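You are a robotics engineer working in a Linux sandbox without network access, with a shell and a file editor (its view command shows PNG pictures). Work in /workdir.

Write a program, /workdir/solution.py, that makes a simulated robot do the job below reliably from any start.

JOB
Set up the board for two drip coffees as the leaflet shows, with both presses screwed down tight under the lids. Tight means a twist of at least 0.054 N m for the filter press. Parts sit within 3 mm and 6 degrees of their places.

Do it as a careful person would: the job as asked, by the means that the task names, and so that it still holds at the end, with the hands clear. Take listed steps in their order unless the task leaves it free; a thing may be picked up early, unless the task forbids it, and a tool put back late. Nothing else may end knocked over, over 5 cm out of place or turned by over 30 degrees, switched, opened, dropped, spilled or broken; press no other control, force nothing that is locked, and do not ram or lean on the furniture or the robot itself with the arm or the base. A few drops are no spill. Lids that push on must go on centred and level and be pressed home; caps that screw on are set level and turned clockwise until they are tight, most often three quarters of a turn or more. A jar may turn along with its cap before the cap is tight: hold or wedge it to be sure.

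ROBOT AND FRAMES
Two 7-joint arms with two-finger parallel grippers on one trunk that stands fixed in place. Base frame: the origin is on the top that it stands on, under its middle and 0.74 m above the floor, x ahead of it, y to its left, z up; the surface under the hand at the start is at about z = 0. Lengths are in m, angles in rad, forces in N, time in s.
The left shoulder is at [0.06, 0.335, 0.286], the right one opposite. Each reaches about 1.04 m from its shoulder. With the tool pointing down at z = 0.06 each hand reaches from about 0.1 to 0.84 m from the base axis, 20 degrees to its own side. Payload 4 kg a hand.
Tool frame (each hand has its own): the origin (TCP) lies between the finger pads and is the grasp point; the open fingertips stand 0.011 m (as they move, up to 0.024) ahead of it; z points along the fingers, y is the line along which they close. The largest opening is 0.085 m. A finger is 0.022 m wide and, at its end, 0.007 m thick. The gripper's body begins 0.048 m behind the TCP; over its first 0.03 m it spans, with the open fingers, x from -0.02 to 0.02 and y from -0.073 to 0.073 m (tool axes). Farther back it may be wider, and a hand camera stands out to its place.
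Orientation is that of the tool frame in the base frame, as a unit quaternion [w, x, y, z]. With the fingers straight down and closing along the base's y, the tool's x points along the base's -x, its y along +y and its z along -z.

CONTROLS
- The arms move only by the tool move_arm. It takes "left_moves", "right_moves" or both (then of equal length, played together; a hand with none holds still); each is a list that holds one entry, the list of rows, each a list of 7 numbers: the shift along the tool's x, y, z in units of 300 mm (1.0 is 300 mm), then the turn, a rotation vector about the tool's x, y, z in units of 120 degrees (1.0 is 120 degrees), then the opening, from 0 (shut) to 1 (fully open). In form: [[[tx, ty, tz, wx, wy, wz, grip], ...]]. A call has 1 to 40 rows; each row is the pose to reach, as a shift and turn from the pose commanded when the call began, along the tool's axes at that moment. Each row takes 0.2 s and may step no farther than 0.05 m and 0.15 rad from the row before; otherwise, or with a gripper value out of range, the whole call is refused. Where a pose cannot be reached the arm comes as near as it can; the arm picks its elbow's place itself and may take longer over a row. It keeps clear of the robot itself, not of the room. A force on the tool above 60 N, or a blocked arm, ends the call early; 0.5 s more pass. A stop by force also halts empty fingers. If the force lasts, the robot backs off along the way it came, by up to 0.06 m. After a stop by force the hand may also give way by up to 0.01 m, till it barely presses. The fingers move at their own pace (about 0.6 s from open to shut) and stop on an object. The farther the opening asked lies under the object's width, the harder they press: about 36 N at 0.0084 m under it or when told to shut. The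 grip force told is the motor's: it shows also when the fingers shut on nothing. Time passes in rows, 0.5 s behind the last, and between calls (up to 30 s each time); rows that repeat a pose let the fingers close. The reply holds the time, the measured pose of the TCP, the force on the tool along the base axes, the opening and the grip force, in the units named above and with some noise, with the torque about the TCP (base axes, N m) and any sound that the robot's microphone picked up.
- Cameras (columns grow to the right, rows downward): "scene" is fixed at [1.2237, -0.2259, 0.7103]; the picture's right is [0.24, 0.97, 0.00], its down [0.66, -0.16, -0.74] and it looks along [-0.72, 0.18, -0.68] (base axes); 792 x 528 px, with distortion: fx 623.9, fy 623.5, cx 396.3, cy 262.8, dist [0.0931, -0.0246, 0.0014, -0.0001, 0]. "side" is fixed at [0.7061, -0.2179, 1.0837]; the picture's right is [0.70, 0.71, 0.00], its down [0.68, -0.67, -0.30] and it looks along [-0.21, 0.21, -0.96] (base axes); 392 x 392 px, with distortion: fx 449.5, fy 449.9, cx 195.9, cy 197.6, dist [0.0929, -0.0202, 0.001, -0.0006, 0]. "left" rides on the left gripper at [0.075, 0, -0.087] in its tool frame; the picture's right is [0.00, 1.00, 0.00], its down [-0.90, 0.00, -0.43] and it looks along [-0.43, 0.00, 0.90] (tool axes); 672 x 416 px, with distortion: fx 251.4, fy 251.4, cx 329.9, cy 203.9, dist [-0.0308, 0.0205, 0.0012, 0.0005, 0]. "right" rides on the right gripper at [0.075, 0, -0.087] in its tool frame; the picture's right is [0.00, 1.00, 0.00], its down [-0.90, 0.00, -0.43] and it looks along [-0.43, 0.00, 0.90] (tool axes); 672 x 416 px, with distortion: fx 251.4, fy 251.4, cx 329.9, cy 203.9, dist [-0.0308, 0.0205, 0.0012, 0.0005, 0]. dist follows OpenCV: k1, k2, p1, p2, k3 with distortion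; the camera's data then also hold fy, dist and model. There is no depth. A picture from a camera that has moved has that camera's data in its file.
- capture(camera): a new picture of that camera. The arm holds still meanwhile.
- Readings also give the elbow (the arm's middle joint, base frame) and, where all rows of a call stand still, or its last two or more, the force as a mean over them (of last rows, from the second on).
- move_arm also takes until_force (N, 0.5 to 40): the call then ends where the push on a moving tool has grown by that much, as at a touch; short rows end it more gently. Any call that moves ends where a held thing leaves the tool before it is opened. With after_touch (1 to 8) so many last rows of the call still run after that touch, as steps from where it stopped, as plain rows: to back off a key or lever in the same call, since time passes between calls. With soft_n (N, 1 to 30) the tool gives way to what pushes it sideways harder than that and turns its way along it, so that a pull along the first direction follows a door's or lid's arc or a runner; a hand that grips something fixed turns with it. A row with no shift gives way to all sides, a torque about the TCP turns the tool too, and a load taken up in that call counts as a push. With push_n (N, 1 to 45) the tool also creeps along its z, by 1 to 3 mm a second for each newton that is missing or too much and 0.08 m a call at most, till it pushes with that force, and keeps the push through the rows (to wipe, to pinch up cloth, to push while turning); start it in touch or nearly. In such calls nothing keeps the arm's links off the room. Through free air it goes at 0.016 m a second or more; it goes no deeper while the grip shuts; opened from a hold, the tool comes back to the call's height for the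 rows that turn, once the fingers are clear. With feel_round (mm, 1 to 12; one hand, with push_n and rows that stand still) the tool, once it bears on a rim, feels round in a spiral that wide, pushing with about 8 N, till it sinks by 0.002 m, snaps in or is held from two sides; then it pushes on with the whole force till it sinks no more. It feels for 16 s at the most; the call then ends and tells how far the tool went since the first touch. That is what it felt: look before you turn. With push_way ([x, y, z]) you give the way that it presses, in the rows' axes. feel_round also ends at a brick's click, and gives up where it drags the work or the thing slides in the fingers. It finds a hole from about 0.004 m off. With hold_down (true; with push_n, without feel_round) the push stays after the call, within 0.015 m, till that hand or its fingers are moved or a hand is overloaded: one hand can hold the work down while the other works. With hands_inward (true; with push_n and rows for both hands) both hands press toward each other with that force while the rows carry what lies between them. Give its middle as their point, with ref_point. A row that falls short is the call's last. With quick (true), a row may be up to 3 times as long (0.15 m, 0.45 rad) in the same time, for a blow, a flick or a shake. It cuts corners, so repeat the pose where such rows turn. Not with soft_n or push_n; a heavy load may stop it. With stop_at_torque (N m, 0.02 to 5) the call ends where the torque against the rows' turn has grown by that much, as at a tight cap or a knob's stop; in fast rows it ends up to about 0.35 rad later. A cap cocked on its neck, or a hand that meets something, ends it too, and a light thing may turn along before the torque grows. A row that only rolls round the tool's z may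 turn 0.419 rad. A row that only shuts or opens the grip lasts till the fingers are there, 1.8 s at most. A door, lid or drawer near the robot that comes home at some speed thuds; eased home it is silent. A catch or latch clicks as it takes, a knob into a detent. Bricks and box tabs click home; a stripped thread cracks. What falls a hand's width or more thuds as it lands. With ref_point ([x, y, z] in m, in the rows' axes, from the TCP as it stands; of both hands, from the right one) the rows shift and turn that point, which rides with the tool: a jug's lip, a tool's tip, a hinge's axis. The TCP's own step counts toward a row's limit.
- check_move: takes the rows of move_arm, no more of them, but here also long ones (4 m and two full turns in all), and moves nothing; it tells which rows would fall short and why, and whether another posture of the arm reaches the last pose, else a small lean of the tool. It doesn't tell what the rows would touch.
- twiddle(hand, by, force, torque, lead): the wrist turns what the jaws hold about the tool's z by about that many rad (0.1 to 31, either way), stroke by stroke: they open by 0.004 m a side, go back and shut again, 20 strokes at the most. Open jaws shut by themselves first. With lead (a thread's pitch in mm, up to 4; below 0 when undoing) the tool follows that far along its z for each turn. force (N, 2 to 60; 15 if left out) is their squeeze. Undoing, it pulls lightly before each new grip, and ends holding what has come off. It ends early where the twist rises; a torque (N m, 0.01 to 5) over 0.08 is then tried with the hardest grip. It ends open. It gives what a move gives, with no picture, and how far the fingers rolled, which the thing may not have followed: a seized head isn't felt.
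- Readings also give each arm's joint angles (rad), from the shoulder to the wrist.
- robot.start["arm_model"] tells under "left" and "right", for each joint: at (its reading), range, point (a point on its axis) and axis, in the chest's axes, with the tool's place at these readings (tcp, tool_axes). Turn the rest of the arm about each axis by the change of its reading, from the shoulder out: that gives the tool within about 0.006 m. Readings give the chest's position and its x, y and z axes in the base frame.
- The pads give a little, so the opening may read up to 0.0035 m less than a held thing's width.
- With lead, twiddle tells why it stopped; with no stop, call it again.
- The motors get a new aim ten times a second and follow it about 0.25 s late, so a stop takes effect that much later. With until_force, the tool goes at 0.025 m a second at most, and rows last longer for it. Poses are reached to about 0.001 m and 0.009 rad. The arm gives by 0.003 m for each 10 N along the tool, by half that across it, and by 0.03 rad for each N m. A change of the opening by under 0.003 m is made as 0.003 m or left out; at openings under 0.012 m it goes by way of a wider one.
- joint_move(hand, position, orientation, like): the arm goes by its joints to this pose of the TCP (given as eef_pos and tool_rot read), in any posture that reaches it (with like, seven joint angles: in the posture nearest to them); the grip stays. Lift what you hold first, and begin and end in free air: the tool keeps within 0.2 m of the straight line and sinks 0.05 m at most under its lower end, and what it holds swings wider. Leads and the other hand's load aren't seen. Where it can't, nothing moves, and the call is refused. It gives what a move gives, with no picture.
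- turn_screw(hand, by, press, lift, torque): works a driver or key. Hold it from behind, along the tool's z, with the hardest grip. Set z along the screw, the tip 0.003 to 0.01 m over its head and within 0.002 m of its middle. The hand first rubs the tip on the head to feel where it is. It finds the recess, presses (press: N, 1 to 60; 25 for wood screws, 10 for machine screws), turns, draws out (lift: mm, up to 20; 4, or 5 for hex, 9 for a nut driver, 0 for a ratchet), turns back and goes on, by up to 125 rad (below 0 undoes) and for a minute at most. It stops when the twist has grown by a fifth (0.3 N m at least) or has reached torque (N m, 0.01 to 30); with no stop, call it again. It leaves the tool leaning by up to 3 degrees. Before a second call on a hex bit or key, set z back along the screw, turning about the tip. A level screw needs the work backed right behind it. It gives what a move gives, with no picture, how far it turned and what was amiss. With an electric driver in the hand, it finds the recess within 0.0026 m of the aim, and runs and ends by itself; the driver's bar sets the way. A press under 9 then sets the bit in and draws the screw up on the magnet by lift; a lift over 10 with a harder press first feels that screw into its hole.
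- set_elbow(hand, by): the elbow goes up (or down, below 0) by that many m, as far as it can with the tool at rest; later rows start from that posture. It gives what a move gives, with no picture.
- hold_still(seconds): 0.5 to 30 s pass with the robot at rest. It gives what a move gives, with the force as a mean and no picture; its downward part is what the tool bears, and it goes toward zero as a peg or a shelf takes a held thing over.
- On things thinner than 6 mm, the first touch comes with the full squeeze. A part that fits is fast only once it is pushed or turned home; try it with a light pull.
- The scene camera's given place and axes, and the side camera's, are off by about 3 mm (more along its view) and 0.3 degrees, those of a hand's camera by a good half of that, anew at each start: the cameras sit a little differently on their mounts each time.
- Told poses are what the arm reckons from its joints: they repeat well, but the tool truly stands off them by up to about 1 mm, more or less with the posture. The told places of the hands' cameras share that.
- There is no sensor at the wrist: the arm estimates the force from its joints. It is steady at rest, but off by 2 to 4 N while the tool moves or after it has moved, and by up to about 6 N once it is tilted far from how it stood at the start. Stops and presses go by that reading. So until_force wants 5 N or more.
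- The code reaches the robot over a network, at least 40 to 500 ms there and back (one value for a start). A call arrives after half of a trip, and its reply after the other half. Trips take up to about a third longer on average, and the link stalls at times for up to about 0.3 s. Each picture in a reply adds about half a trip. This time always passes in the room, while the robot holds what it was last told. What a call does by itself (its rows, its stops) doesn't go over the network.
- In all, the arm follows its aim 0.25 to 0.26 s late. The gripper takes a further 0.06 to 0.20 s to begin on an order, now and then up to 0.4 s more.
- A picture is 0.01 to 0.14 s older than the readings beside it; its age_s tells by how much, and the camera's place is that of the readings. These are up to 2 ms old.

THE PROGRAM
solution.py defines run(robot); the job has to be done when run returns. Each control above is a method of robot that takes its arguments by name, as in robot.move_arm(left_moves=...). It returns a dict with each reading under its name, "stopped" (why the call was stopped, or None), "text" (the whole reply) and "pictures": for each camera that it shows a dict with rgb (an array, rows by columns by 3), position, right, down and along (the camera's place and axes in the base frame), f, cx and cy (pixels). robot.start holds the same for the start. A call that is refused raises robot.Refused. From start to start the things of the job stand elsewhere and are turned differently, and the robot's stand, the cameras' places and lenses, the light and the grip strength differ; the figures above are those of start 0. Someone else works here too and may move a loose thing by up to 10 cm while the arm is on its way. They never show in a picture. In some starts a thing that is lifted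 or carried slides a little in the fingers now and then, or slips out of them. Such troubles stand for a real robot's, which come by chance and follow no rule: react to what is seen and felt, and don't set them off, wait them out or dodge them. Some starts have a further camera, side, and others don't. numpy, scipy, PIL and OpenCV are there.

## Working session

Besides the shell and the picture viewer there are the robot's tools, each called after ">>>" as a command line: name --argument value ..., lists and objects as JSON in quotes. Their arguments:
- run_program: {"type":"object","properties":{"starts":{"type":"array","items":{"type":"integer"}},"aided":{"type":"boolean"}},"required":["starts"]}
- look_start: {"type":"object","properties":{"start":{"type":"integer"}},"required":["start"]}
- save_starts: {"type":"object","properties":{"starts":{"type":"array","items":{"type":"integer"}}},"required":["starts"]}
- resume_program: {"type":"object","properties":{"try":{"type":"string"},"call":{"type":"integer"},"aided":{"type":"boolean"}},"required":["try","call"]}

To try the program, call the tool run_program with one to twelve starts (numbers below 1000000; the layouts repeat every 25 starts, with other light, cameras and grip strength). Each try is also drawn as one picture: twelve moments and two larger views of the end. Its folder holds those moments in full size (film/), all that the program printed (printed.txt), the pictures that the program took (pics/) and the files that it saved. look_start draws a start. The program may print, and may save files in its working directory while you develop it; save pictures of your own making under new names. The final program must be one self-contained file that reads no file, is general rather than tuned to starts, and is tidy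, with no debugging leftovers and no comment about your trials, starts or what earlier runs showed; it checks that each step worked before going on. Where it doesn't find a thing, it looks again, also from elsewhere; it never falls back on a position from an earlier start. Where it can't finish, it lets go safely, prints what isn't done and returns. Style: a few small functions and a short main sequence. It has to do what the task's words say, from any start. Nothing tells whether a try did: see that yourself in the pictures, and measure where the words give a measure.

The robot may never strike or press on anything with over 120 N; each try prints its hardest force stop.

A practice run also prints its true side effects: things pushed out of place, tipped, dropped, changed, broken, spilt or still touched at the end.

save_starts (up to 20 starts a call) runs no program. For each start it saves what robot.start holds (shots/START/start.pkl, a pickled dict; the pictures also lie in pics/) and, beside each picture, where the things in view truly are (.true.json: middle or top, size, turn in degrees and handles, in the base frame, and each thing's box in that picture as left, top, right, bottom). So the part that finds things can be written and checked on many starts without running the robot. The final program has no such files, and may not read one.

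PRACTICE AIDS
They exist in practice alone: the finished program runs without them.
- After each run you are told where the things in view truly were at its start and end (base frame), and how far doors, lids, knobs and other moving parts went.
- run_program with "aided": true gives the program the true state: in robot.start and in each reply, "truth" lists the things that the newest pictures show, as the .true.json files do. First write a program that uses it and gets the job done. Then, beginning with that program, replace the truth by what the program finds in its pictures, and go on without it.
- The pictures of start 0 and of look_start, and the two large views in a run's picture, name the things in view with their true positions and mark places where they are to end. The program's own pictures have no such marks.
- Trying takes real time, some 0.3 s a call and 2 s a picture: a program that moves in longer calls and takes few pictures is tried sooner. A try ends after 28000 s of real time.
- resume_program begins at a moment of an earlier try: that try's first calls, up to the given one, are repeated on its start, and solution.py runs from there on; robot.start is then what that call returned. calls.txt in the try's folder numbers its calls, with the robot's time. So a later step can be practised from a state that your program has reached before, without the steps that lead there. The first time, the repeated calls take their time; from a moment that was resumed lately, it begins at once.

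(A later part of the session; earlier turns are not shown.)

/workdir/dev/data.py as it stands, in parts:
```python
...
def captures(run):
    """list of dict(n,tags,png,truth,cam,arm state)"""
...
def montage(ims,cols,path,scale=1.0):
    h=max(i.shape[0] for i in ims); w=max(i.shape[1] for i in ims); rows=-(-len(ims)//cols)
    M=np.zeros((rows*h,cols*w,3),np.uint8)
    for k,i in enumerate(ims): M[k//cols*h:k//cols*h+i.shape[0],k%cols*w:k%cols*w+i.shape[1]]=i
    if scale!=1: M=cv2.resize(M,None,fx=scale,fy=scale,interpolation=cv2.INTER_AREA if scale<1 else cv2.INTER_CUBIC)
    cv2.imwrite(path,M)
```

```bash
cd /workdir && cat dev/p4_skills.py dev/p9_dev.py
```

```text
# ---------------------------------------------------------------- looking around

def look(arm):
    """A picture from the hand, with the camera where it truly sits."""
    return remounted(arm.robot.capture(camera=arm.side)["pictures"][arm.side], arm.mount)


def overlook(arm, point, distance):
    """Take a picture with the point in its middle, from as straight above as can be."""
    turn, tilt = np.mgrid[-0.9:0.91:0.3, 0:1.1:0.15].reshape(2, -1)
    poses = np.stack(np.broadcast_arrays(*point, arm.azimuth(point) + turn, tilt), -1)
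    poses[:, :3] -= tool_axes(poses) @ (LENS + distance * SIGHT)
    arm.travel(arm.rank(poses[:, None], abs(tilt - 0.4) + 0.3 * abs(turn), arm.balls()))
    return look(arm)


def survey(arms, table, shift=0.0):
    """Look the table over with all cameras and note where the board and loose parts are."""
    robot = arms[0].robot
    pictures = []
    for arm in arms:
        for along in (-0.45, -0.15, 0.15, 0.45):
            try:
                pictures.append(overlook(arm, on_table(table.leaflet, [(along + shift, -0.3, 0)])[0], 0.44))
            except Trouble as trouble:
                print("View left out:", trouble)
    pictures += [robot.capture(camera=name)["pictures"][name]
                 for name in robot.start["pictures"] if name not in SHOULDERS]
    table.board = find_board(pictures)
    table.parts = [p for p in table.parts if p.slot is not None] + find_parts(pictures, table)
    table.free_points += [p.foot for p in table.parts]


def calibrate(arm):
    """Find how the hand camera sits, from the board's recesses seen from several sides."""
    table, views = arm.table, []
    for slot, height, turn in [(0, .2, 1.4), (-1, .11, 1.4), (1, .11, 0), (-1, .2, 0), (1, .2, -1.4), (0, .11, -1.4)]:
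        turns = np.linspace(-1.5, 1.5, 16)
        point = table.recess(slot) + [0, 0, height]
        poses = np.stack(np.broadcast_arrays(*point, arm.azimuth(point) + turns, 0), -1)
        arm.travel(arm.rank(poses[:, None], abs(turns - turn), arm.balls()))
        views.append(look(arm))
    arm.mount, table.board = fit_mount(views, table.board)


# ---------------------------------------------------------------- picking and placing

def open_for(part):
    return min(part.kind.width + 0.022, 0.08)


def ways_in(goals, aside=0.0):
    """For each goal: the pose to look from, poses between, and the goal itself."""
    start = backed_off(goals, HOVER)
    start[:, :3] -= aside * direction(goals[:, 3])
    return np.stack([start, goals + UP * HOVER, goals + UP * HOVER / 2, backed_off(goals, HOVER / 2), goals], 1)


def grasps(arm, part, tilts):
    """The ways in which the arm can pick the part up, the best first."""
    turn, tilt = (a.ravel() for a in np.meshgrid(np.arange(-1.8, 1.81, 0.12), tilts))
    headings = arm.azimuth(part.foot) + turn
    tips = tip_height(part, headings)
    costs = 3 * abs(tilt) + (0.2 + abs(tilt)) * abs(turn) + 40 * (tips - part.kind.tips)
    ways = ways_in(grasp_poses(part, part.foot, headings, tilt, tips))
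    return arm.rank(ways, costs, hand_balls(open_for(part)), part.foot)


def pick(arm, part, tilts=(0.0,)):
    """Look at the part from close by, grip it and lift it."""
    arm.opening = open_for(part)
    for _ in range(4):
        goal = arm.travel(grasps(arm, part, tilts))[-1]
        arm.grip(open_for(part))
        expected = part.foot, tip_height(part, goal[3])
        if not sight(look(arm), part, 0.12):
            raise Trouble(f"a {part.name} is not where it was")
        if np.linalg.norm(part.foot - expected[0]) < 0.008 and tip_height(part, goal[3]) == expected[1]:
            break
        print("MOVED", part.name, part.foot - expected[0])
    goal = grasp_poses(part, part.foot, goal[3], goal[4], tip_height(part, goal[3]))
    arm.go(backed_off(goal, HOVER - 0.015))
    if arm.move(goal, step=0.006, until_force=10):
        look(arm)
        arm.grip(0)
    if not arm.holds(part):
        arm.grip(open_for(part))
        arm.go(backed_off(goal, HOVER))
        raise Trouble(f"the grip missed a {part.name}")
    arm.load, arm.load_offset = part, (part.foot - goal[:3]) @ tool_axes(goal) * [1, 0, 1]
    arm.table.parts.remove(part)
    part.yaw -= goal[3]
    look(arm)
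    arm.go(goal + UP * HOVER, step=0.02)
    look(arm)


def carrying_poses(arm, foot, headings):
    """Poses in which the held part stands upright at foot."""
    poses = np.stack(np.broadcast_arrays(*np.moveaxis(foot, -1, 0), headings, arm.aim[4]), -1)
    poses[..., :3] -= tool_axes(poses) @ arm.load_offset
    return poses


def lower(arm, foot, heading, entry):
    """Lower the held part to foot till it bears. Tell whether it got all the way down."""
    goal = carrying_poses(arm, foot, heading)
    arm.go(goal + UP * (entry + 0.012), step=0.02)
    look(arm)
    arm.move(goal - UP * 0.005, step=0.0015, until_force=6)
    print("lowered", arm.load.name, ((arm.pose() - goal)[:3] * 1000).round(1), arm.reading("force"))
    return arm.pose()[2] - goal[2] < 0.003


def release(arm, foot, slot=None):
    part = arm.load
    part.foot, part.slot, part.yaw = foot, slot, part.yaw + arm.aim[3]
    arm.table.parts.append(part)
    arm.load = None
    arm.grip(open_for(part))
    arm.go(arm.aim + UP * HOVER, step=0.02)


def free_spots(arm, main):
    """Ways to set the held part down in the open, where the main arm can pick it up."""
    table, part = arm.table, arm.load
    spots = on_table(table.leaflet, np.mgrid[-0.45:0.46:0.03, -0.5:-0.15:0.03, 0:1].reshape(3, -1).T)
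    gap = table.gap(spots + [0, 0, 0.01], part.kind.radius)
    reach = np.hypot(*(spots - SHOULDERS[main.side])[:, :2].T)
    costs = 3 * abs(reach - 0.45) + 30 * np.maximum(0.08 - gap, 0)
    keep = (gap > 0.025) & (reach > 0.3) & (reach < 0.66)
    spots, costs = spots[keep], costs[keep]
    turns = np.array([-0.5, 0, 0.5])
    goals = carrying_poses(arm, spots[:, None], arm.azimuth(spots)[:, None] + turns).reshape(-1, 5)
    costs = (costs[:, None] + 0.3 * abs(turns)).ravel()
    return arm.rank(ways_in(goals)[:, 1:], costs, hand_balls(open_for(part)))


def set_aside(arm, main):
    """Stand the held part on a free spot of the table."""
    goal = arm.travel(free_spots(arm, main))[-1]
    foot = goal[:3] + tool_axes(goal) @ arm.load_offset
    look(arm)
    lower(arm, foot, goal[3], 0.004)
    release(arm, foot)


def fetch(main, name):
    """Take a loose part upright into the main hand; one out of its reach is brought nearer."""
    choices = [(ranked[0][0] + 0.3 * (arm is not main) + 1.5 * (tilts is TILTS), arm, part, tilts)
               for part in main.table.loose(name)
               for arm, tilts in ((main, (0.0,)), (main, TILTS), (main.other, TILTS))
               if (ranked := grasps(arm, part, tilts))]
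    if not choices:
        raise Trouble(f"there is no {name} within reach")
    _, arm, part, tilts = min(choices, key=lambda choice: choice[0])
    if tilts is TILTS:
        pick(arm, part, TILTS)
        set_aside(arm, main)
    pick(main, part)


def seat(arm, slot):
    """Lower the held part onto its place in the given recess."""
    table, part = arm.table, arm.load
    for _ in range(3):
        below = table.stack(slot)[-1:]
        foot = (below[0].foot if below else table.recess(slot)) * [1, 1, 0] + [0, 0, part.kind.seat]
        turns = np.arange(-1.9, 1.91, 0.1)
        headings, costs = arm.azimuth(foot) + turns, 0.3 * abs(turns)
        if part.name == "chamber":
            askew = wrap(headings + part.yaw - table.board[2], np.pi)
            headings, costs = headings - askew * (abs(askew) < 0.1), costs + 20 * abs(askew) * (abs(askew) >= 0.1)
        ways = ways_in(carrying_poses(arm, foot, headings), aside=0.06)
        heading = arm.travel(arm.rank(ways, costs, hand_balls(open_for(part)), foot))[0, 3]
        picture = look(arm)
        if not arm.holds(part):
            raise Trouble(f"a {part.name} slipped out of the hand")
        seen = sight_seat(picture, table, slot)
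        if seen is None or np.linalg.norm((seen - foot)[:2]) > 0.008:
            continue
        foot[:2] = (seen if part.name == "press" else (seen + table.recess(slot)) / 2)[:2]
        top = below[0].foot[2] + below[0].kind.height if below else BOARD[2]
        arm.go(carrying_poses(arm, foot, heading) + UP * HOVER)
        if lower(arm, foot, heading, top - foot[2]):
            return foot
        arm.go(carrying_poses(arm, foot, heading) + UP * HOVER, step=0.02)
        break
    raise Trouble(f"a {part.name} did not go into its place")


# ---------------------------------------------------------------- screwing

def roll_range(arm, pose):
    """The widest range of headings through which the hand can roll on the spot."""
    headings = arm.azimuth(pose) + np.linspace(-1.9, 1.9, 39)
    joints = posture(arm.side, np.stack(np.broadcast_arrays(*pose[:3], headings, 0), -1))
    blocked = np.flatnonzero(np.r_[True, arm.room(joints, hand_balls(0.03), pose[:3]) < 0.012, True])
    widest = np.diff(blocked).argmax()
    return headings[blocked[widest]], headings[blocked[widest + 1] - 2]


def take_knob(arm, chamber, heading):
    """Take hold of the press's knob from above, at the given heading."""
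    arm.grip(0.03)
    if arm.aim[2] < RIM_GRIP + 0.015:
        arm.go(np.r_[arm.aim[:2], RIM_GRIP + 0.018, arm.aim[3:]])
    pose = np.r_[chamber.foot[:2], RIM_GRIP, heading, 0]
    arm.travel([(0, np.array([pose + UP * 0.018, pose]))])
    arm.go(pose, step=0.006, until_force=10)
    arm.grip(0)
    return pose


def screw_down(arm, slot):
    """Screw the press in till it is tight, and keep the chamber's handles in line."""
    table = arm.table
    chamber, press = table.stack(slot)[-2:]
    low, high = roll_range(arm, np.r_[chamber.foot[:2], RIM_GRIP])
    pose, tight = None, 0
    give = 0.002 * direction(arm.azimuth(chamber.foot))
    while tight < 2:
        if press.turned > THREAD + 3:
            raise Trouble("a press does not come tight")
        stroke = np.clip(THREAD - 0.9 - press.turned, 0.15, high - low - 0.1)
        if pose is None or pose[3] - stroke < low:
            pose = take_knob(arm, chamber, high - 0.1)
            if not arm.holds(press):
                raise Trouble("the grip missed a press")
        pressed = pose - np.r_[give, 0, 0] - UP * 15 / STIFFNESS
        arm.go(pressed, step=0.003)
        arm.go(np.linspace(pressed, pressed - stroke * (TURN + UP * 0.001 / (2 * np.pi)), 4))
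        pushed, force = arm.pose(), arm.reading("force")
        give += 0.5 * (pushed - pose)[:3] * [1, 1, 0]
        pose[2:4] = pushed[2] + 0.0008, pose[3] - stroke
        arm.go(pose, step=0.003)
        before = chamber.yaw
        if not sight(look(arm), chamber, 0.006):
            raise Trouble("a chamber is out of sight")
        followed = (before - chamber.yaw + 0.15) % np.pi - 0.15
        press.turned += stroke - followed
        tight = tight + 1 if followed > 0.7 * stroke else 0
        back = wrap(table.board[2] + (0 if tight == 2 else 0.06) - chamber.yaw, np.pi)
        print("stroke", np.degrees([stroke, followed, press.turned, back]).round(1), ((pushed - pose)[:3] * 1000).round(1), (give * 1000).round(1), force, arm.reading("force"), round(pushed[2], 4), ((chamber.foot - table.recess(slot))[:2] * 1000).round(1))
        if abs(back) > 0.02:
            pose[3] += back
            arm.go(pose)
            sight(look(arm), chamber, 0.006)
    arm.grip(0.03)
    arm.go(pose + UP * HOVER, step=0.02)


# ---------------------------------------------------------------- the job

def install(main, name, slot):
    table = main.table
    if name not in [p.name for p in table.stack(slot)]:
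        fetch(main, name)
        part = main.load
        release(main, seat(main, slot), slot)
        seen = sight(look(main), part, 0.008)
        print(name, slot, seen, ((part.foot - table.recess(slot))[:2] * 1000).round(1))
    if name == "press":
        screw_down(main, slot)


def recover(main):
    """Stand down whatever is still held, and look the table over anew."""
    for arm in (main, main.other):
        if arm.load:
            look(arm)
            arm.robot.capture(camera="scene")
            if arm.holds(arm.load):
                set_aside(arm, main)
                return
            arm.load = None
            arm.grip(FULL_OPENING)
    survey([main.other, main], main.table)


def run(robot):
    pictures = list(robot.start["pictures"].values())
    free_points = [np.zeros(3), *SHOULDERS.values()] + [np.array(robot.start[f"{s}_eef_pos"]) for s in SHOULDERS]
    table = Table(find_leaflet(pictures), find_board(pictures), free_points)
    left, right = Arm(robot, "left", table), Arm(robot, "right", table)
    left.other, right.other = right, left
    spans = {arm: [np.hypot(*(table.recess(s) - SHOULDERS[arm.side])[:2]) for s in (-1, 1)] for arm in (left, right)}
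    main = min(spans, key=lambda arm: abs(np.array(spans[arm]) - 0.47).max())
    main.other.unfold()
    main.unfold()
    survey([main.other, main], table)
    calibrate(main)
    for name, slot in STEPS:
        for attempt in range(4):
            try:
                if attempt:
                    recover(main)
                install(main, name, slot)
                break
            except Trouble as trouble:
                print("TROUBLE", name, slot, trouble)
        else:
            return
    main.rest()

# ---- development logging
import sys as _sys, pickle as _pk, time as _time
class Proxy:
    def __init__(s,r): s._r=r; s.start=r.start; s.Refused=r.Refused; s.n=0; s.t={}; note(r.start); s.last=r.start
    def __getattr__(s,name):
        f=getattr(s._r,name)
        def call(**kw):
            t=_time.time(); out=f(**kw); s.n+=1; a=s.t.setdefault(name,[0,0]); a[0]+=1; a[1]+=_time.time()-t
            fr=_sys._getframe(1); tags=[]
            while fr and len(tags)<6: tags.append(f'{fr.f_code.co_name}:{fr.f_lineno}'); fr=fr.f_back
            if name=='check_move':
                if any('fall short' in k and v for k,v in out.items()): print(s.n,'CHECK',out['text'][:300].replace('\n',' | '))
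                return out
            note(out); s.last={**s.last,**out}
            Dev.log.append(dict(n=s.n,name=name,tags=tags,kw={k:v for k,v in kw.items() if 'moves' not in k},side=[k[:-6] for k in kw if 'moves' in k],reply={k:v for k,v in out.items() if k!='pictures'}))
            extra=[l for l in out['text'].split('\n') if not any(k in l for k in ('_eef_pos','_tool_rot','_force:','_ft_torque','_gripper_','joint angles','_elbow','chest','time_s','joints allow','mean force','changed by as much as was asked','truth','picture'))]
            if any(extra) and name!='capture': print(s.n,s.last['time_s'],tags[1:4],extra)
            return out
        return call
_run=run
def run(robot):
    p=Proxy(robot); Dev.robot=p; t=_time.time()
    try: _run(p)
    finally:
        print('sim',p.last['time_s'],'real',round(_time.time()-t),'cpu',round(_time.process_time()),{k:(v[0],round(v[1])) for k,v in p.t.items()})
        _pk.dump(Dev.log,open('log.pkl','wb'))
```

```bash
cd /workdir && cat dev/vt.py dev/data.py dev/x_head.py dev/x1.py dev/t_fit.py dev/t_out.py dev/t_cal.py; cat dev/mock.py; ls runs; cat lay.py
```

```text
import sys,pickle,time,numpy as np,cv2
sys.path.insert(0,'/workdir/dev'); sys.path.insert(0,'/workdir')
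from functools import cached_property
np.set_printoptions(precision=3,suppress=True,linewidth=200)
for f in('p0_head','p1_geom','p2_vision'): exec(compile(open(f'/workdir/dev/{f}.py').read(),f,'exec'),globals())
from data import captures,RUNS,montage
from vis import load
from lay import truth
def place(T,n):
    t=[t for t in T if t['name'].endswith(n)][0]; return np.array([*t['centre'][:2],np.radians(t['yaw'])])
def startpics(i): return pickle.load(open(f'/workdir/shots/{i}/start.pkl','rb'))['pictures']
def hand(c):
    st=c['state']; h=c['cam']; return np.array(st[h+'_eef_pos']),Rotation.from_quat(np.roll(st[h+'_tool_rot'],-1)).as_matrix()
def things(c): return [dict(name=t['name'].split()[-1],foot=np.array([*t['centre'][:2],t['foot_top_z'][0]]),yaw=np.radians(t['yaw']),tilt=t['tilt']) for t in c['truth'] if t['name'].split()[-1] in KINDS]
def target(c,ahead=0.0):
    p,R=hand(c); q=p+R[:,2]*ahead; T=things(c)
    return min(T,key=lambda t:np.hypot(*(t['foot']-q)[:2])-0.02*t['foot'][2]) if T else None
def crop(c,foot,w=56,scale=2.0):
    V=View(load(c['png'])); u,v=V.pixels(foot).round().astype(int); im=cv2.copyMakeBorder(cv2.imread(c['png']),200,200,200,200,0)
    u=int(np.clip(u,0,671)); v=int(np.clip(v,0,415))
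    return cv2.resize(im[v+200-w:v+200+w,u+200-w:u+200+w],None,fx=scale,fy=scale,interpolation=cv2.INTER_CUBIC)
def cases(line,runs=None):
    M=pickle.load(open('/workdir/v/mounts.pkl','rb'))
    for r in runs or RUNS[1:]:
        for c in captures(r):
            if c['lines'][1] in line.split() and c['cam']==M[r][0] and hand(c)[1][2,2]<-0.999:
                yield r,c,View(load(c['png']),M[r][1]),M[r]
import pickle,glob,os,sys,numpy as np,cv2
sys.path.insert(0,'/workdir/dev')
from vis import load
def captures(run):
    """list of dict(n,tags,png,truth,cam,arm state)"""
    L=pickle.load(open(f'/workdir/runs/{run}/log.pkl','rb')); out=[]; st={}
    F=sorted((f for f in glob.glob(f'/workdir/runs/{run}/pics/*.png') if not os.path.basename(f).startswith('000')),key=lambda f:int(os.path.basename(f).split('_')[0]))
    for e in L:
        r=e['reply']
        if 'left_eef_pos' in r: st=r
        if e['name']=='capture':
            cam=e['kw']['camera']
            if len(out)>=len(F): break
            f=F[len(out)]; assert cam in f,(f,e['n'])
            out.append(dict(n=e['n'],tags=[t.split(':')[0] for t in e['tags']],lines=e['tags'],png=f,truth=r.get('truth',[]),cam=cam,state=st))
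    return out
RUNS=['019_start0']+[f'022_start{i}' for i in (1,2,3,5,7,8,9,12,15,17,18,21)]
def montage(ims,cols,path,scale=1.0):
    h=max(i.shape[0] for i in ims); w=max(i.shape[1] for i in ims); rows=-(-len(ims)//cols)
    M=np.zeros((rows*h,cols*w,3),np.uint8)
    for k,i in enumerate(ims): M[k//cols*h:k//cols*h+i.shape[0],k%cols*w:k%cols*w+i.shape[1]]=i
    if scale!=1: M=cv2.resize(M,None,fx=scale,fy=scale,interpolation=cv2.INTER_AREA if scale<1 else cv2.INTER_CUBIC)
    cv2.imwrite(path,M)
# ---- experiment helpers
np.set_printoptions(precision=4,suppress=True,linewidth=200)
def setup(robot,side):
    a=Arm(robot,side,None); a.aim=a.pose(); a.aim[4]=0; a.opening=float(a.reading('gripper_width')); return a
def near(tr,xy): return {t['name'].split()[-1]:t for t in tr if np.hypot(*(np.array(t['centre'][:2])-xy))<0.02}
def state(a,xy,tag=''):
    n=near(a.robot.capture(camera=a.side)['truth'],xy)
    print(tag,'z%.4f'%a.pose()[2],'F',a.reading('force'),'T',a.reading('ft_torque'),'w',a.reading('gripper_width'),
          ' '.join(f"{k[:2]}:{((np.array(t['centre'][:2])-xy)*1000).round().astype(int).tolist()},{t['yaw']:.0f}"+(f",t{t['tilt']}" if t['tilt'] else '') for k,t in sorted(n.items(),key=lambda kt:kt[1]['centre'][2])),
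          'diff',(n['chamber']['yaw']-n['press']['yaw'])%360 if 'press' in n and 'chamber' in n else None, a.reply['stopped'] or '')
    return n
def bear_down(arm,pose,force,verbose=False):
    inward=-direction(arm.azimuth(pose)); idle=arm.reading('force')[2]
    for _ in range(8):
        lacking=force-(arm.reading('force')[2]-idle)
        if lacking<1.5: break
        depth=min(lacking/2000,0.004); drift=(arm.pose()-pose)[:2]
        arm.go(arm.aim+[*(0.3*depth*inward[:2]-0.7*drift),-depth,0,0],step=0.002)
        if verbose: print('   cmd',((arm.aim-pose)[:3]*1000).round(1),'is',((arm.pose()-pose)[:3]*1000).round(1),arm.reading('force'))
def run(robot):
    side=min(SHOULDERS,key=lambda s:robot.start[s+'_eef_pos'][2]) if 'left_eef_pos' in robot.start else 'right'
    if 'left_eef_pos' not in robot.start:
        robot.start=robot.hold_still(seconds=0.5); side=min(SHOULDERS,key=lambda s:robot.start[s+'_eef_pos'][2])
    a=setup(robot,side); xy=a.pose()[:2]; az=a.azimuth(xy)
    n=state(a,xy,'start'); d0=(n['chamber']['yaw']-n['press']['yaw'])%360; turned=0; last=d0
    P=lambda z,h:np.r_[xy,z,az+h,0]
    def count(n):
        nonlocal turned,last
        d=(n['chamber']['yaw']-n['press']['yaw'])%360; turned+=(d-last+90)%360-90; last=d; print('      turned',turned)
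    a.grip(0.03)
    for k in range(12):
        s=min(2.4,np.radians(1440-45-turned))
        if s<0.1: break
        a.go(P(RIM_GRIP+0.005,s/2)); a.go(P(RIM_GRIP,s/2)); a.grip(0); pose=a.aim
        bear_down(a,pose,[7,5,3,7][min(k,3)],k<1)
        a.go(a.aim-s*(TURN+UP*0.001/2/np.pi)); f=a.reading('force'); z=a.pose()[2]
        a.go(P(z+0.0005,-s/2),step=0.003); a.grip(0.03); a.go(P(RIM_GRIP+0.005,-s/2))
        count(state(a,xy,f'stroke {k} {f} {z:.4f} q3 {a.reading("joint angles")[2]}'))
    for opening,F in [(0,14),(0,22),(0.008,22)]:
        top=0.1487+finger_lead(opening)
        a.go(P(top+0.012,0.3)); a.grip(opening)
        a.move(P(top-0.003,0.3),step=0.001,until_force=5); z=a.pose()[2]; a.go(P(z+0.0005,0.3))
        print('touch',opening,round(z-finger_lead(opening),4))
        pose=a.aim; bear_down(a,pose,F,True); count(state(a,xy,f'pressed {opening} {F}'))
        for k in range(4):
            a.go(a.aim-0.25*TURN); count(state(a,xy,'  turned'))
        a.go(np.r_[pose[:3],a.aim[3:]],step=0.003); a.go(a.aim+UP*0.012); count(state(a,xy,'  lifted'))
exec(open('/workdir/dev/vt.py').read())
line=sys.argv[1]; D=[]
for r,c,V,M in cases(line):
    p,R=hand(c); T=things(c)
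    if 'seat' in line:
        T=[t for t in T if np.hypot(*(t['foot']-p-R[:,0]*0.06)[:2])<0.01]
        t=max(T,key=lambda t:t['foot'][2]) if T else None
    else:
        T=[t for t in T if np.hypot(*(t['foot']-p)[:2])<0.012]
        t=max(T,key=lambda t:t['foot'][2]) if T else None
    if t and t['tilt']<2:
        f=t['foot'].copy()
        if f[2]>0.005 and abs(f[2]-KINDS[t['name']].seat)<0.0015 and 'lower' not in line and '533' not in line: f[2]=KINDS[t['name']].seat
        if f[2]>0.005: f[:2]+=M[3][:2]
        D.append((t['name'],V,f,R,r,c['n']))
for par in sys.argv[2:]:
    exec(par); print(par); E={}
    for n,V,f,R,r,k in D:
        g,s=locate(V,KINDS[n].rings,f+[0.001,-0.001,0],0.006); E.setdefault(n,[]).append([*((g-f)@R)[:2]*1000,s])
    for n,e in sorted(E.items()):
        e=np.array(e); print('  %-8s n%3d mean'%(n,len(e)),e[:,:2].mean(0).round(2),'sd',e[:,:2].std(0).round(2),'max',abs(e[:,:2]).max(0).round(1),'score min %.2f med %.2f'%(e[:,2].min(),np.median(e[:,2])))
exec(open('/workdir/dev/vt.py').read())
import os; os.chdir('/workdir')
keys=sys.argv[1].split(',')
for i in range(int(sys.argv[2]),int(sys.argv[3])):
    T=truth(i); P=startpics(i); V=[View(P[k]) for k in keys]; t=time.time()
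    L,s=search(V,leaflet_outline,np.float32([2.5,2.5])); B,sb=search(V,board_outline,np.float32([0,1.6]))
    e=L-place(T,'leaflet'); f=B-place(T,'board')
    print(i,'leaf',(e[:2]*1000).round(),round(np.degrees(wrap(e[2])),1),round(s,2),' board',(f[:2]*1000).round(),round(np.degrees(wrap(f[2],np.pi)),1),round(sb,2),round(time.time()-t,1))
exec(open('/workdir/dev/vt.py').read())
M={}
for r in RUNS:
    C=[c for c in captures(r) if c['tags'][1]=='calibrate']
    if not C: continue
    B=place(C[0]['truth'],'board')
    m,b=fit_mount([load(c['png']) for c in C],B+[0.004,-0.004,0.015]); M[r]=(C[0]['cam'],m,b,b-B)
    print(r,C[0]['cam'],(m[:3]*1000).round(1),np.degrees(m[3:]).round(2),((b-B)[:2]*1000).round(1),np.degrees(b[2]-B[2]).round(2))
pickle.dump(M,open('/workdir/v/mounts.pkl','wb'))
import sys,pickle,numpy as np,importlib.util,time
sys.path.insert(0,'/workdir')
from lay import truth
from scipy.spatial.transform import Rotation as Rot
def load(path='/workdir/solution.py'):
    sp=importlib.util.spec_from_file_location('sol',path); m=importlib.util.module_from_spec(sp); sp.loader.exec_module(m); return m
class Mock:
    class Refused(Exception): pass
    def __init__(s,i,S,jit=None):
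        s.S=S; s.st=pickle.load(open(f'/workdir/shots/{i}/start.pkl','rb')); s.T=[dict(t) for t in truth(i)]
        for t in s.T: t['centre']=list(t['centre']); t['foot_top_z']=list(t['foot_top_z'])
        s.p={h:np.array(s.st[h+'_eef_pos']) for h in('left','right')}
        s.R={h:Rot.from_quat(np.roll(s.st[h+'_tool_rot'],-1)) for h in s.p}; s.w={h:0.085 for h in s.p}; s.held={h:None for h in s.p}; s.t=0; s.turn=0
        s.start={**s.st,**s.reply()}; s.start['pictures']=s.st['pictures']
    def reply(s,stopped=None):
        r={'stopped':stopped,'text':'','time_s':round(s.t,1),'truth':s.T,'pictures':{k:{} for k in('left','right','scene','side')}}
        for h in s.p: r.update({h+'_eef_pos':(s.p[h]+[0,0,max(0,0.1075-s.held[h]['foot_top_z'][0]) if s.held[h] and 'press' in s.held[h]['name'] and 0.09<s.held[h]['foot_top_z'][0]<0.108 and s.p[h][2]>0.155 and s.held[h].get('on') else 0]).tolist(),h+'_tool_rot':np.roll(s.R[h].as_quat(),1).tolist(),h+'_gripper_width':s.w[h],h+'_gripper_force':36,h+'_force':[0,0,0]})
        return r
    def capture(s,camera): return s.reply()
    def check_move(s,**kw):
        assert len(list(kw.values())[0][0])<=40
        return {'text':''}
    def joint_move(s,hand,position,orientation,like):
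        p0,R0=s.p[hand],s.R[hand]; p=np.array(position); R=Rot.from_quat(np.roll(orientation,-1)); t=s.held[hand]
        if t:
            M=R*R0.inv(); c=p+M.apply(np.array(t['centre'])-p0); dz=c[2]-t['centre'][2]; dy=np.degrees(M.as_rotvec()[2])
            t['centre']=c.tolist(); t['foot_top_z']=[v+dz for v in t['foot_top_z']]; t['yaw']+=dy
        s.p[hand]=p; s.R[hand]=R; s.t+=2; return s.reply()
    def move_arm(s,until_force=None,push_n=None,**kw):
        (k,(rows,)),=kw.items(); h=k[:-6]; rows=np.array(rows,float); assert len(rows)<=40
        z=np.vstack([np.zeros(7),rows]); d=np.diff(z,axis=0)
        assert np.linalg.norm(d[:,:3],axis=1).max()*0.3<=0.0501,('step',np.linalg.norm(d[:,:3],axis=1).max()*0.3)
        RR=Rot.from_rotvec(z[:,3:6]*np.radians(120)); assert (RR[:-1].inv()*RR[1:]).magnitude().max()<=0.15
        s.worst=max(getattr(s,'worst',0),np.linalg.norm(d[:,3:6],axis=1).max()*np.radians(120))
        s.t+=0.2*len(rows)+0.7
        p0,R0=s.p[h],s.R[h]; p=p0+R0.apply(rows[-1,:3]*0.3); R=R0*RR[-1]; stopped=None
        t=s.held[h]
        if t and until_force: p=p+[0,0,0.005]; stopped='force'
        push_n=bool(t) and 'press' in t['name'] and 0.09<t['foot_top_z'][0]<0.104
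        if t:
            M=R*R0.inv(); c=p+M.apply(np.array(t['centre'])-p0); dz=c[2]-t['centre'][2]; dy=np.degrees(M.as_rotvec()[2])
            t['centre']=c.tolist(); t['foot_top_z']=[v+dz for v in t['foot_top_z']]; t['yaw']+=dy
            if 'press' in t['name'] and t['foot_top_z'][0]<0.112:
                ch=[u for u in s.T if 'chamber' in u['name'] and np.hypot(u['centre'][0]-c[0],u['centre'][1]-c[1])<0.01]
                if ch:
                    t['on']=1
                    free=min(-dy*0.99,1440-t.get('turn',0)) if push_n else 0
                    t['turn']=t.get('turn',0)+free; ch[0]['yaw']+=dy+free
        s.p[h],s.R[h]=p,R; g=rows[-1,6]*0.085
        if g<0.001 and not t:
            c=[u for u in s.T if u['name'].split()[-1] in s.S.KINDS and np.hypot(u['centre'][0]-p[0],u['centre'][1]-p[1])<0.03]
            u=max(c,key=lambda u:u['foot_top_z'][1]); s.held[h]=u; s.w[h]=s.S.KINDS[u['name'].split()[-1]].width
        elif g>0.001: s.held[h]=None; s.w[h]=g
        return s.reply(stopped)
if __name__=='__main__':
    import io,contextlib,os
    os.chdir('/workdir')
    for i in map(int,sys.argv[1:]):
        S=load(); m=Mock(i,S); ev=[]
        op=S.pick
        def pk(arm,part,tilts=(0.0,)):
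            f=part.foot.copy(); op(arm,part,tilts); q=arm.pose()
            if len(tilts)>1: ev.append(f'{part.name}({f[0]:.2f},{f[1]:.2f}):{arm.side[0]}{np.degrees(q[4]):.0f}/{np.degrees(S.wrap(q[3]-arm.azimuth(f))):.0f}')
        S.pick=pk
        orr=S.roll_range
        def rr(a,p): r=orr(a,p); ev.append(f'{a.side[0]}roll{r[1]-r[0]:.1f}'); return r
        S.roll_range=rr
        buf=io.StringIO(); t=time.time()
        try:
            with contextlib.redirect_stdout(buf): S.run(m)
        except Exception as e:
            import traceback; traceback.print_exc()
        print(i,round(m.t),f'{time.time()-t:.0f}s',f'{m.worst:.3f}',' '.join(ev))
        for l in buf.getvalue().split('\n'):
            if 'TROUBLE' in l or 'left out' in l or 'False' in l or len(sys.argv)==2: print('    ',l)
003_start0
004_start0
005_start0
006_start0
007_start0
008_start0
009_start0
010_start0
011_start0
012_start0
013_start0
014_start0
015_start0
016_start0
017_start0
018_start0
018_start9
019_start0
019_start9
020_start0
021_start0
022_start1
022_start12
022_start15
022_start17
022_start18
022_start2
022_start21
022_start3
022_start5
022_start7
022_start8
022_start9
023_start1
024_start1
import json,glob,pickle,numpy as np
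def truth(i):
    T={}
    for f in glob.glob(f'shots/{i}/pics/*.true.json'):
        for t in json.load(open(f))['things']:
            T[(t['name'],tuple(t['centre']))]=t
    return list(T.values())
if __name__=='__main__':
  for i in range(40):
    T=truth(i); s=pickle.load(open(f'shots/{i}/start.pkl','rb'))
    print(i,len(T),list(s['pictures']),'scene',s['pictures']['scene']['position'], s['left_eef_pos'],s['right_eef_pos'])
    print('    ',' '.join(f"{t['name'].split()[-1][:5]}({t['centre'][0]:.2f},{t['centre'][1]:.2f}"+(f",{t['yaw']:.0f})" if t['name'].split()[-1] in('board','leaflet') else ')') for t in sorted(T,key=lambda t:t['name'])))
  S={}
  for i in range(40):
    for t in truth(i): S.setdefault(t['name'],set()).add(tuple(t['size']))
  print(S)
```

View /workdir/start0/pics/000_scene.png

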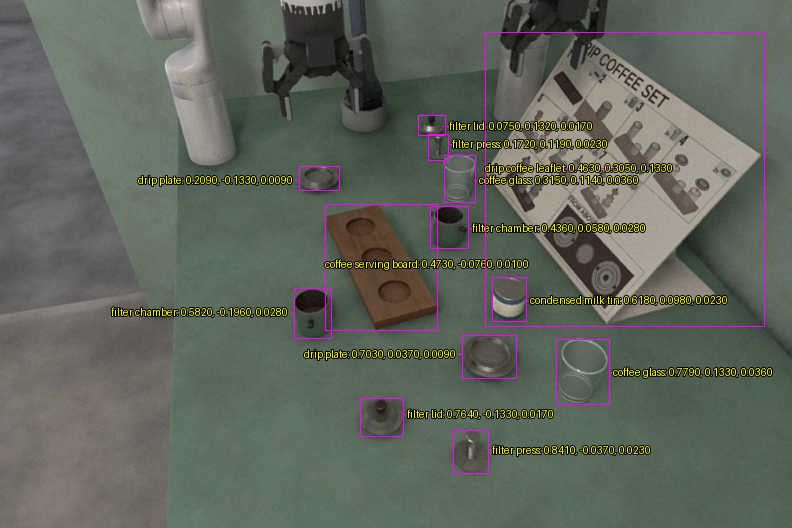

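```bash
cd /workdir && cat > dev/t_sv.py <<'EOF'
exec(open('/workdir/dev/vt.py').read())
r=sys.argv[1]
C=[c for c in captures(r) if c['tags'][1] in('overlook','survey')]
print([(c['n'],c['cam'],c['lines'][1:4]) for c in C])
montage([cv2.imread(c['png']) for c in C[:9]],3,'/workdir/v/m.png',0.8)
EOF
python3 dev/t_sv.py 022_start9; cat dev/vis.py
```

```text
[(18, 'left', ['overlook:452', 'survey:462', 'run:729']), (22, 'left', ['overlook:452', 'survey:462', 'run:729']), (25, 'left', ['overlook:452', 'survey:462', 'run:729']), (28, 'left', ['overlook:452', 'survey:462', 'run:729']), (38, 'right', ['overlook:452', 'survey:462', 'run:729']), (42, 'right', ['overlook:452', 'survey:462', 'run:729']), (45, 'right', ['overlook:452', 'survey:462', 'run:729']), (48, 'right', ['overlook:452', 'survey:462', 'run:729']), (435, 'left', ['overlook:452', 'survey:462', 'recover:716']), (438, 'left', ['overlook:452', 'survey:462', 'recover:716']), (441, 'left', ['overlook:452', 'survey:462', 'recover:716']), (447, 'right', ['overlook:452', 'survey:462', 'recover:716']), (450, 'right', ['overlook:452', 'survey:462', 'recover:716']), (453, 'right', ['overlook:452', 'survey:462', 'recover:716']), (456, 'right', ['overlook:452', 'survey:462', 'recover:716']), (484, 'left', ['overlook:452', 'survey:462', 'recover:716']), (488, 'left', ['overlook:452', 'survey:462', 'recover:716']), (491, 'left', ['overlook:452', 'survey:462', 'recover:716']), (494, 'left', ['overlook:452', 'survey:462', 'recover:716']), (500, 'right', ['overlook:452', 'survey:462', 'recover:716']), (503, 'right', ['overlook:452', 'survey:462', 'recover:716']), (506, 'right', ['overlook:452', 'survey:462', 'recover:716']), (509, 'right', ['overlook:452', 'survey:462', 'recover:716']), (524, 'left', ['overlook:452', 'survey:462',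 'recover:716']), (528, 'left', ['overlook:452', 'survey:462', 'recover:716']), (531, 'left', ['overlook:452', 'survey:462', 'recover:716']), (534, 'left', ['overlook:452', 'survey:462', 'recover:716']), (540, 'right', ['overlook:452', 'survey:462', 'recover:716']), (543, 'right', ['overlook:452', 'survey:462', 'recover:716']), (546, 'right', ['overlook:452', 'survey:462', 'recover:716']), (549, 'right', ['overlook:452', 'survey:462', 'recover:716'])]
import numpy as np, cv2, json, pickle
def load(png):
    c=json.load(open(png[:-4]+'.json'))
    c={k:(np.array(v,float) if isinstance(v,list) else v) for k,v in c.items()}
    c['rgb']=cv2.imread(png)[:,:,::-1].copy(); return c
def project(c,P):
    d=np.asarray(P,float)-c['position']; z=d@c['along']; x=d@c['right']/z; y=d@c['down']/z
    k1,k2,p1,p2,k3=c['dist']; r=x*x+y*y; f=1+r*(k1+r*(k2+r*k3))
    return np.stack([c['cx']+c['f']*(x*f+2*p1*x*y+p2*(r+2*x*x)),c['cy']+c['fy']*(y*f+p1*(r+2*y*y)+2*p2*x*y)],-1)
def side(c,o,ez,sc=8,W=45,z0=-8,z1=80):
    v=o-c['position']; ex=np.cross(v,ez); ex/=np.linalg.norm(ex)
    X,Z=np.meshgrid(np.arange(-W*sc,W*sc)/sc/1000,np.arange(z1*sc,z0*sc,-1)/sc/1000)
    uv=project(c,o+X[...,None]*ex+Z[...,None]*ez).astype(np.float32)
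    im=cv2.remap(c['rgb'],uv[...,0],uv[...,1],cv2.INTER_CUBIC)[:,:,::-1].copy()
    g=im.copy()
    for x in range(-40,41,10): cv2.line(g,((x+W)*sc,0),((x+W)*sc,im.shape[0]),(0,255,255),1); cv2.putText(im,str(x),((x+W)*sc,12),0,0.45,(0,0,255))
    for z in range(0,z1,10): cv2.line(g,(0,(z1-z)*sc),(im.shape[1],(z1-z)*sc),(0,255,255),1); cv2.putText(im,str(z),(0,(z1-z)*sc),0,0.45,(0,0,255))
    return cv2.addWeighted(im,0.7,g,0.3,0)
def ortho(c,xy,z,yaw=0,sc=5,W=60,H=60,grid=10):
    X,Y=np.meshgrid(np.arange(-W*sc,W*sc)/sc/1000,np.arange(H*sc,-H*sc,-1)/sc/1000)
    cs,sn=np.cos(yaw),np.sin(yaw)
    uv=project(c,np.stack([xy[0]+cs*X-sn*Y,xy[1]+sn*X+cs*Y,np.full_like(X,z)],-1)).astype(np.float32)
    im=cv2.remap(c['rgb'],uv[...,0],uv[...,1],cv2.INTER_CUBIC)[:,:,::-1].copy(); g=im.copy()
    if grid:
      for x in range(-W//grid*grid,W+1,grid): cv2.line(g,((x+W)*sc,0),((x+W)*sc,im.shape[0]),(0,255,255),1); cv2.putText(im,str(x),((x+W)*sc,12),0,0.4,(0,0,255))
      for y in range(-H//grid*grid,H+1,grid): cv2.line(g,(0,(H-y)*sc),(im.shape[1],(H-y)*sc),(0,255,255),1); cv2.putText(im,str(y),(0,(H-y)*sc),0,0.4,(0,0,255))
    return cv2.addWeighted(im,0.8,g,0.2,0)
```

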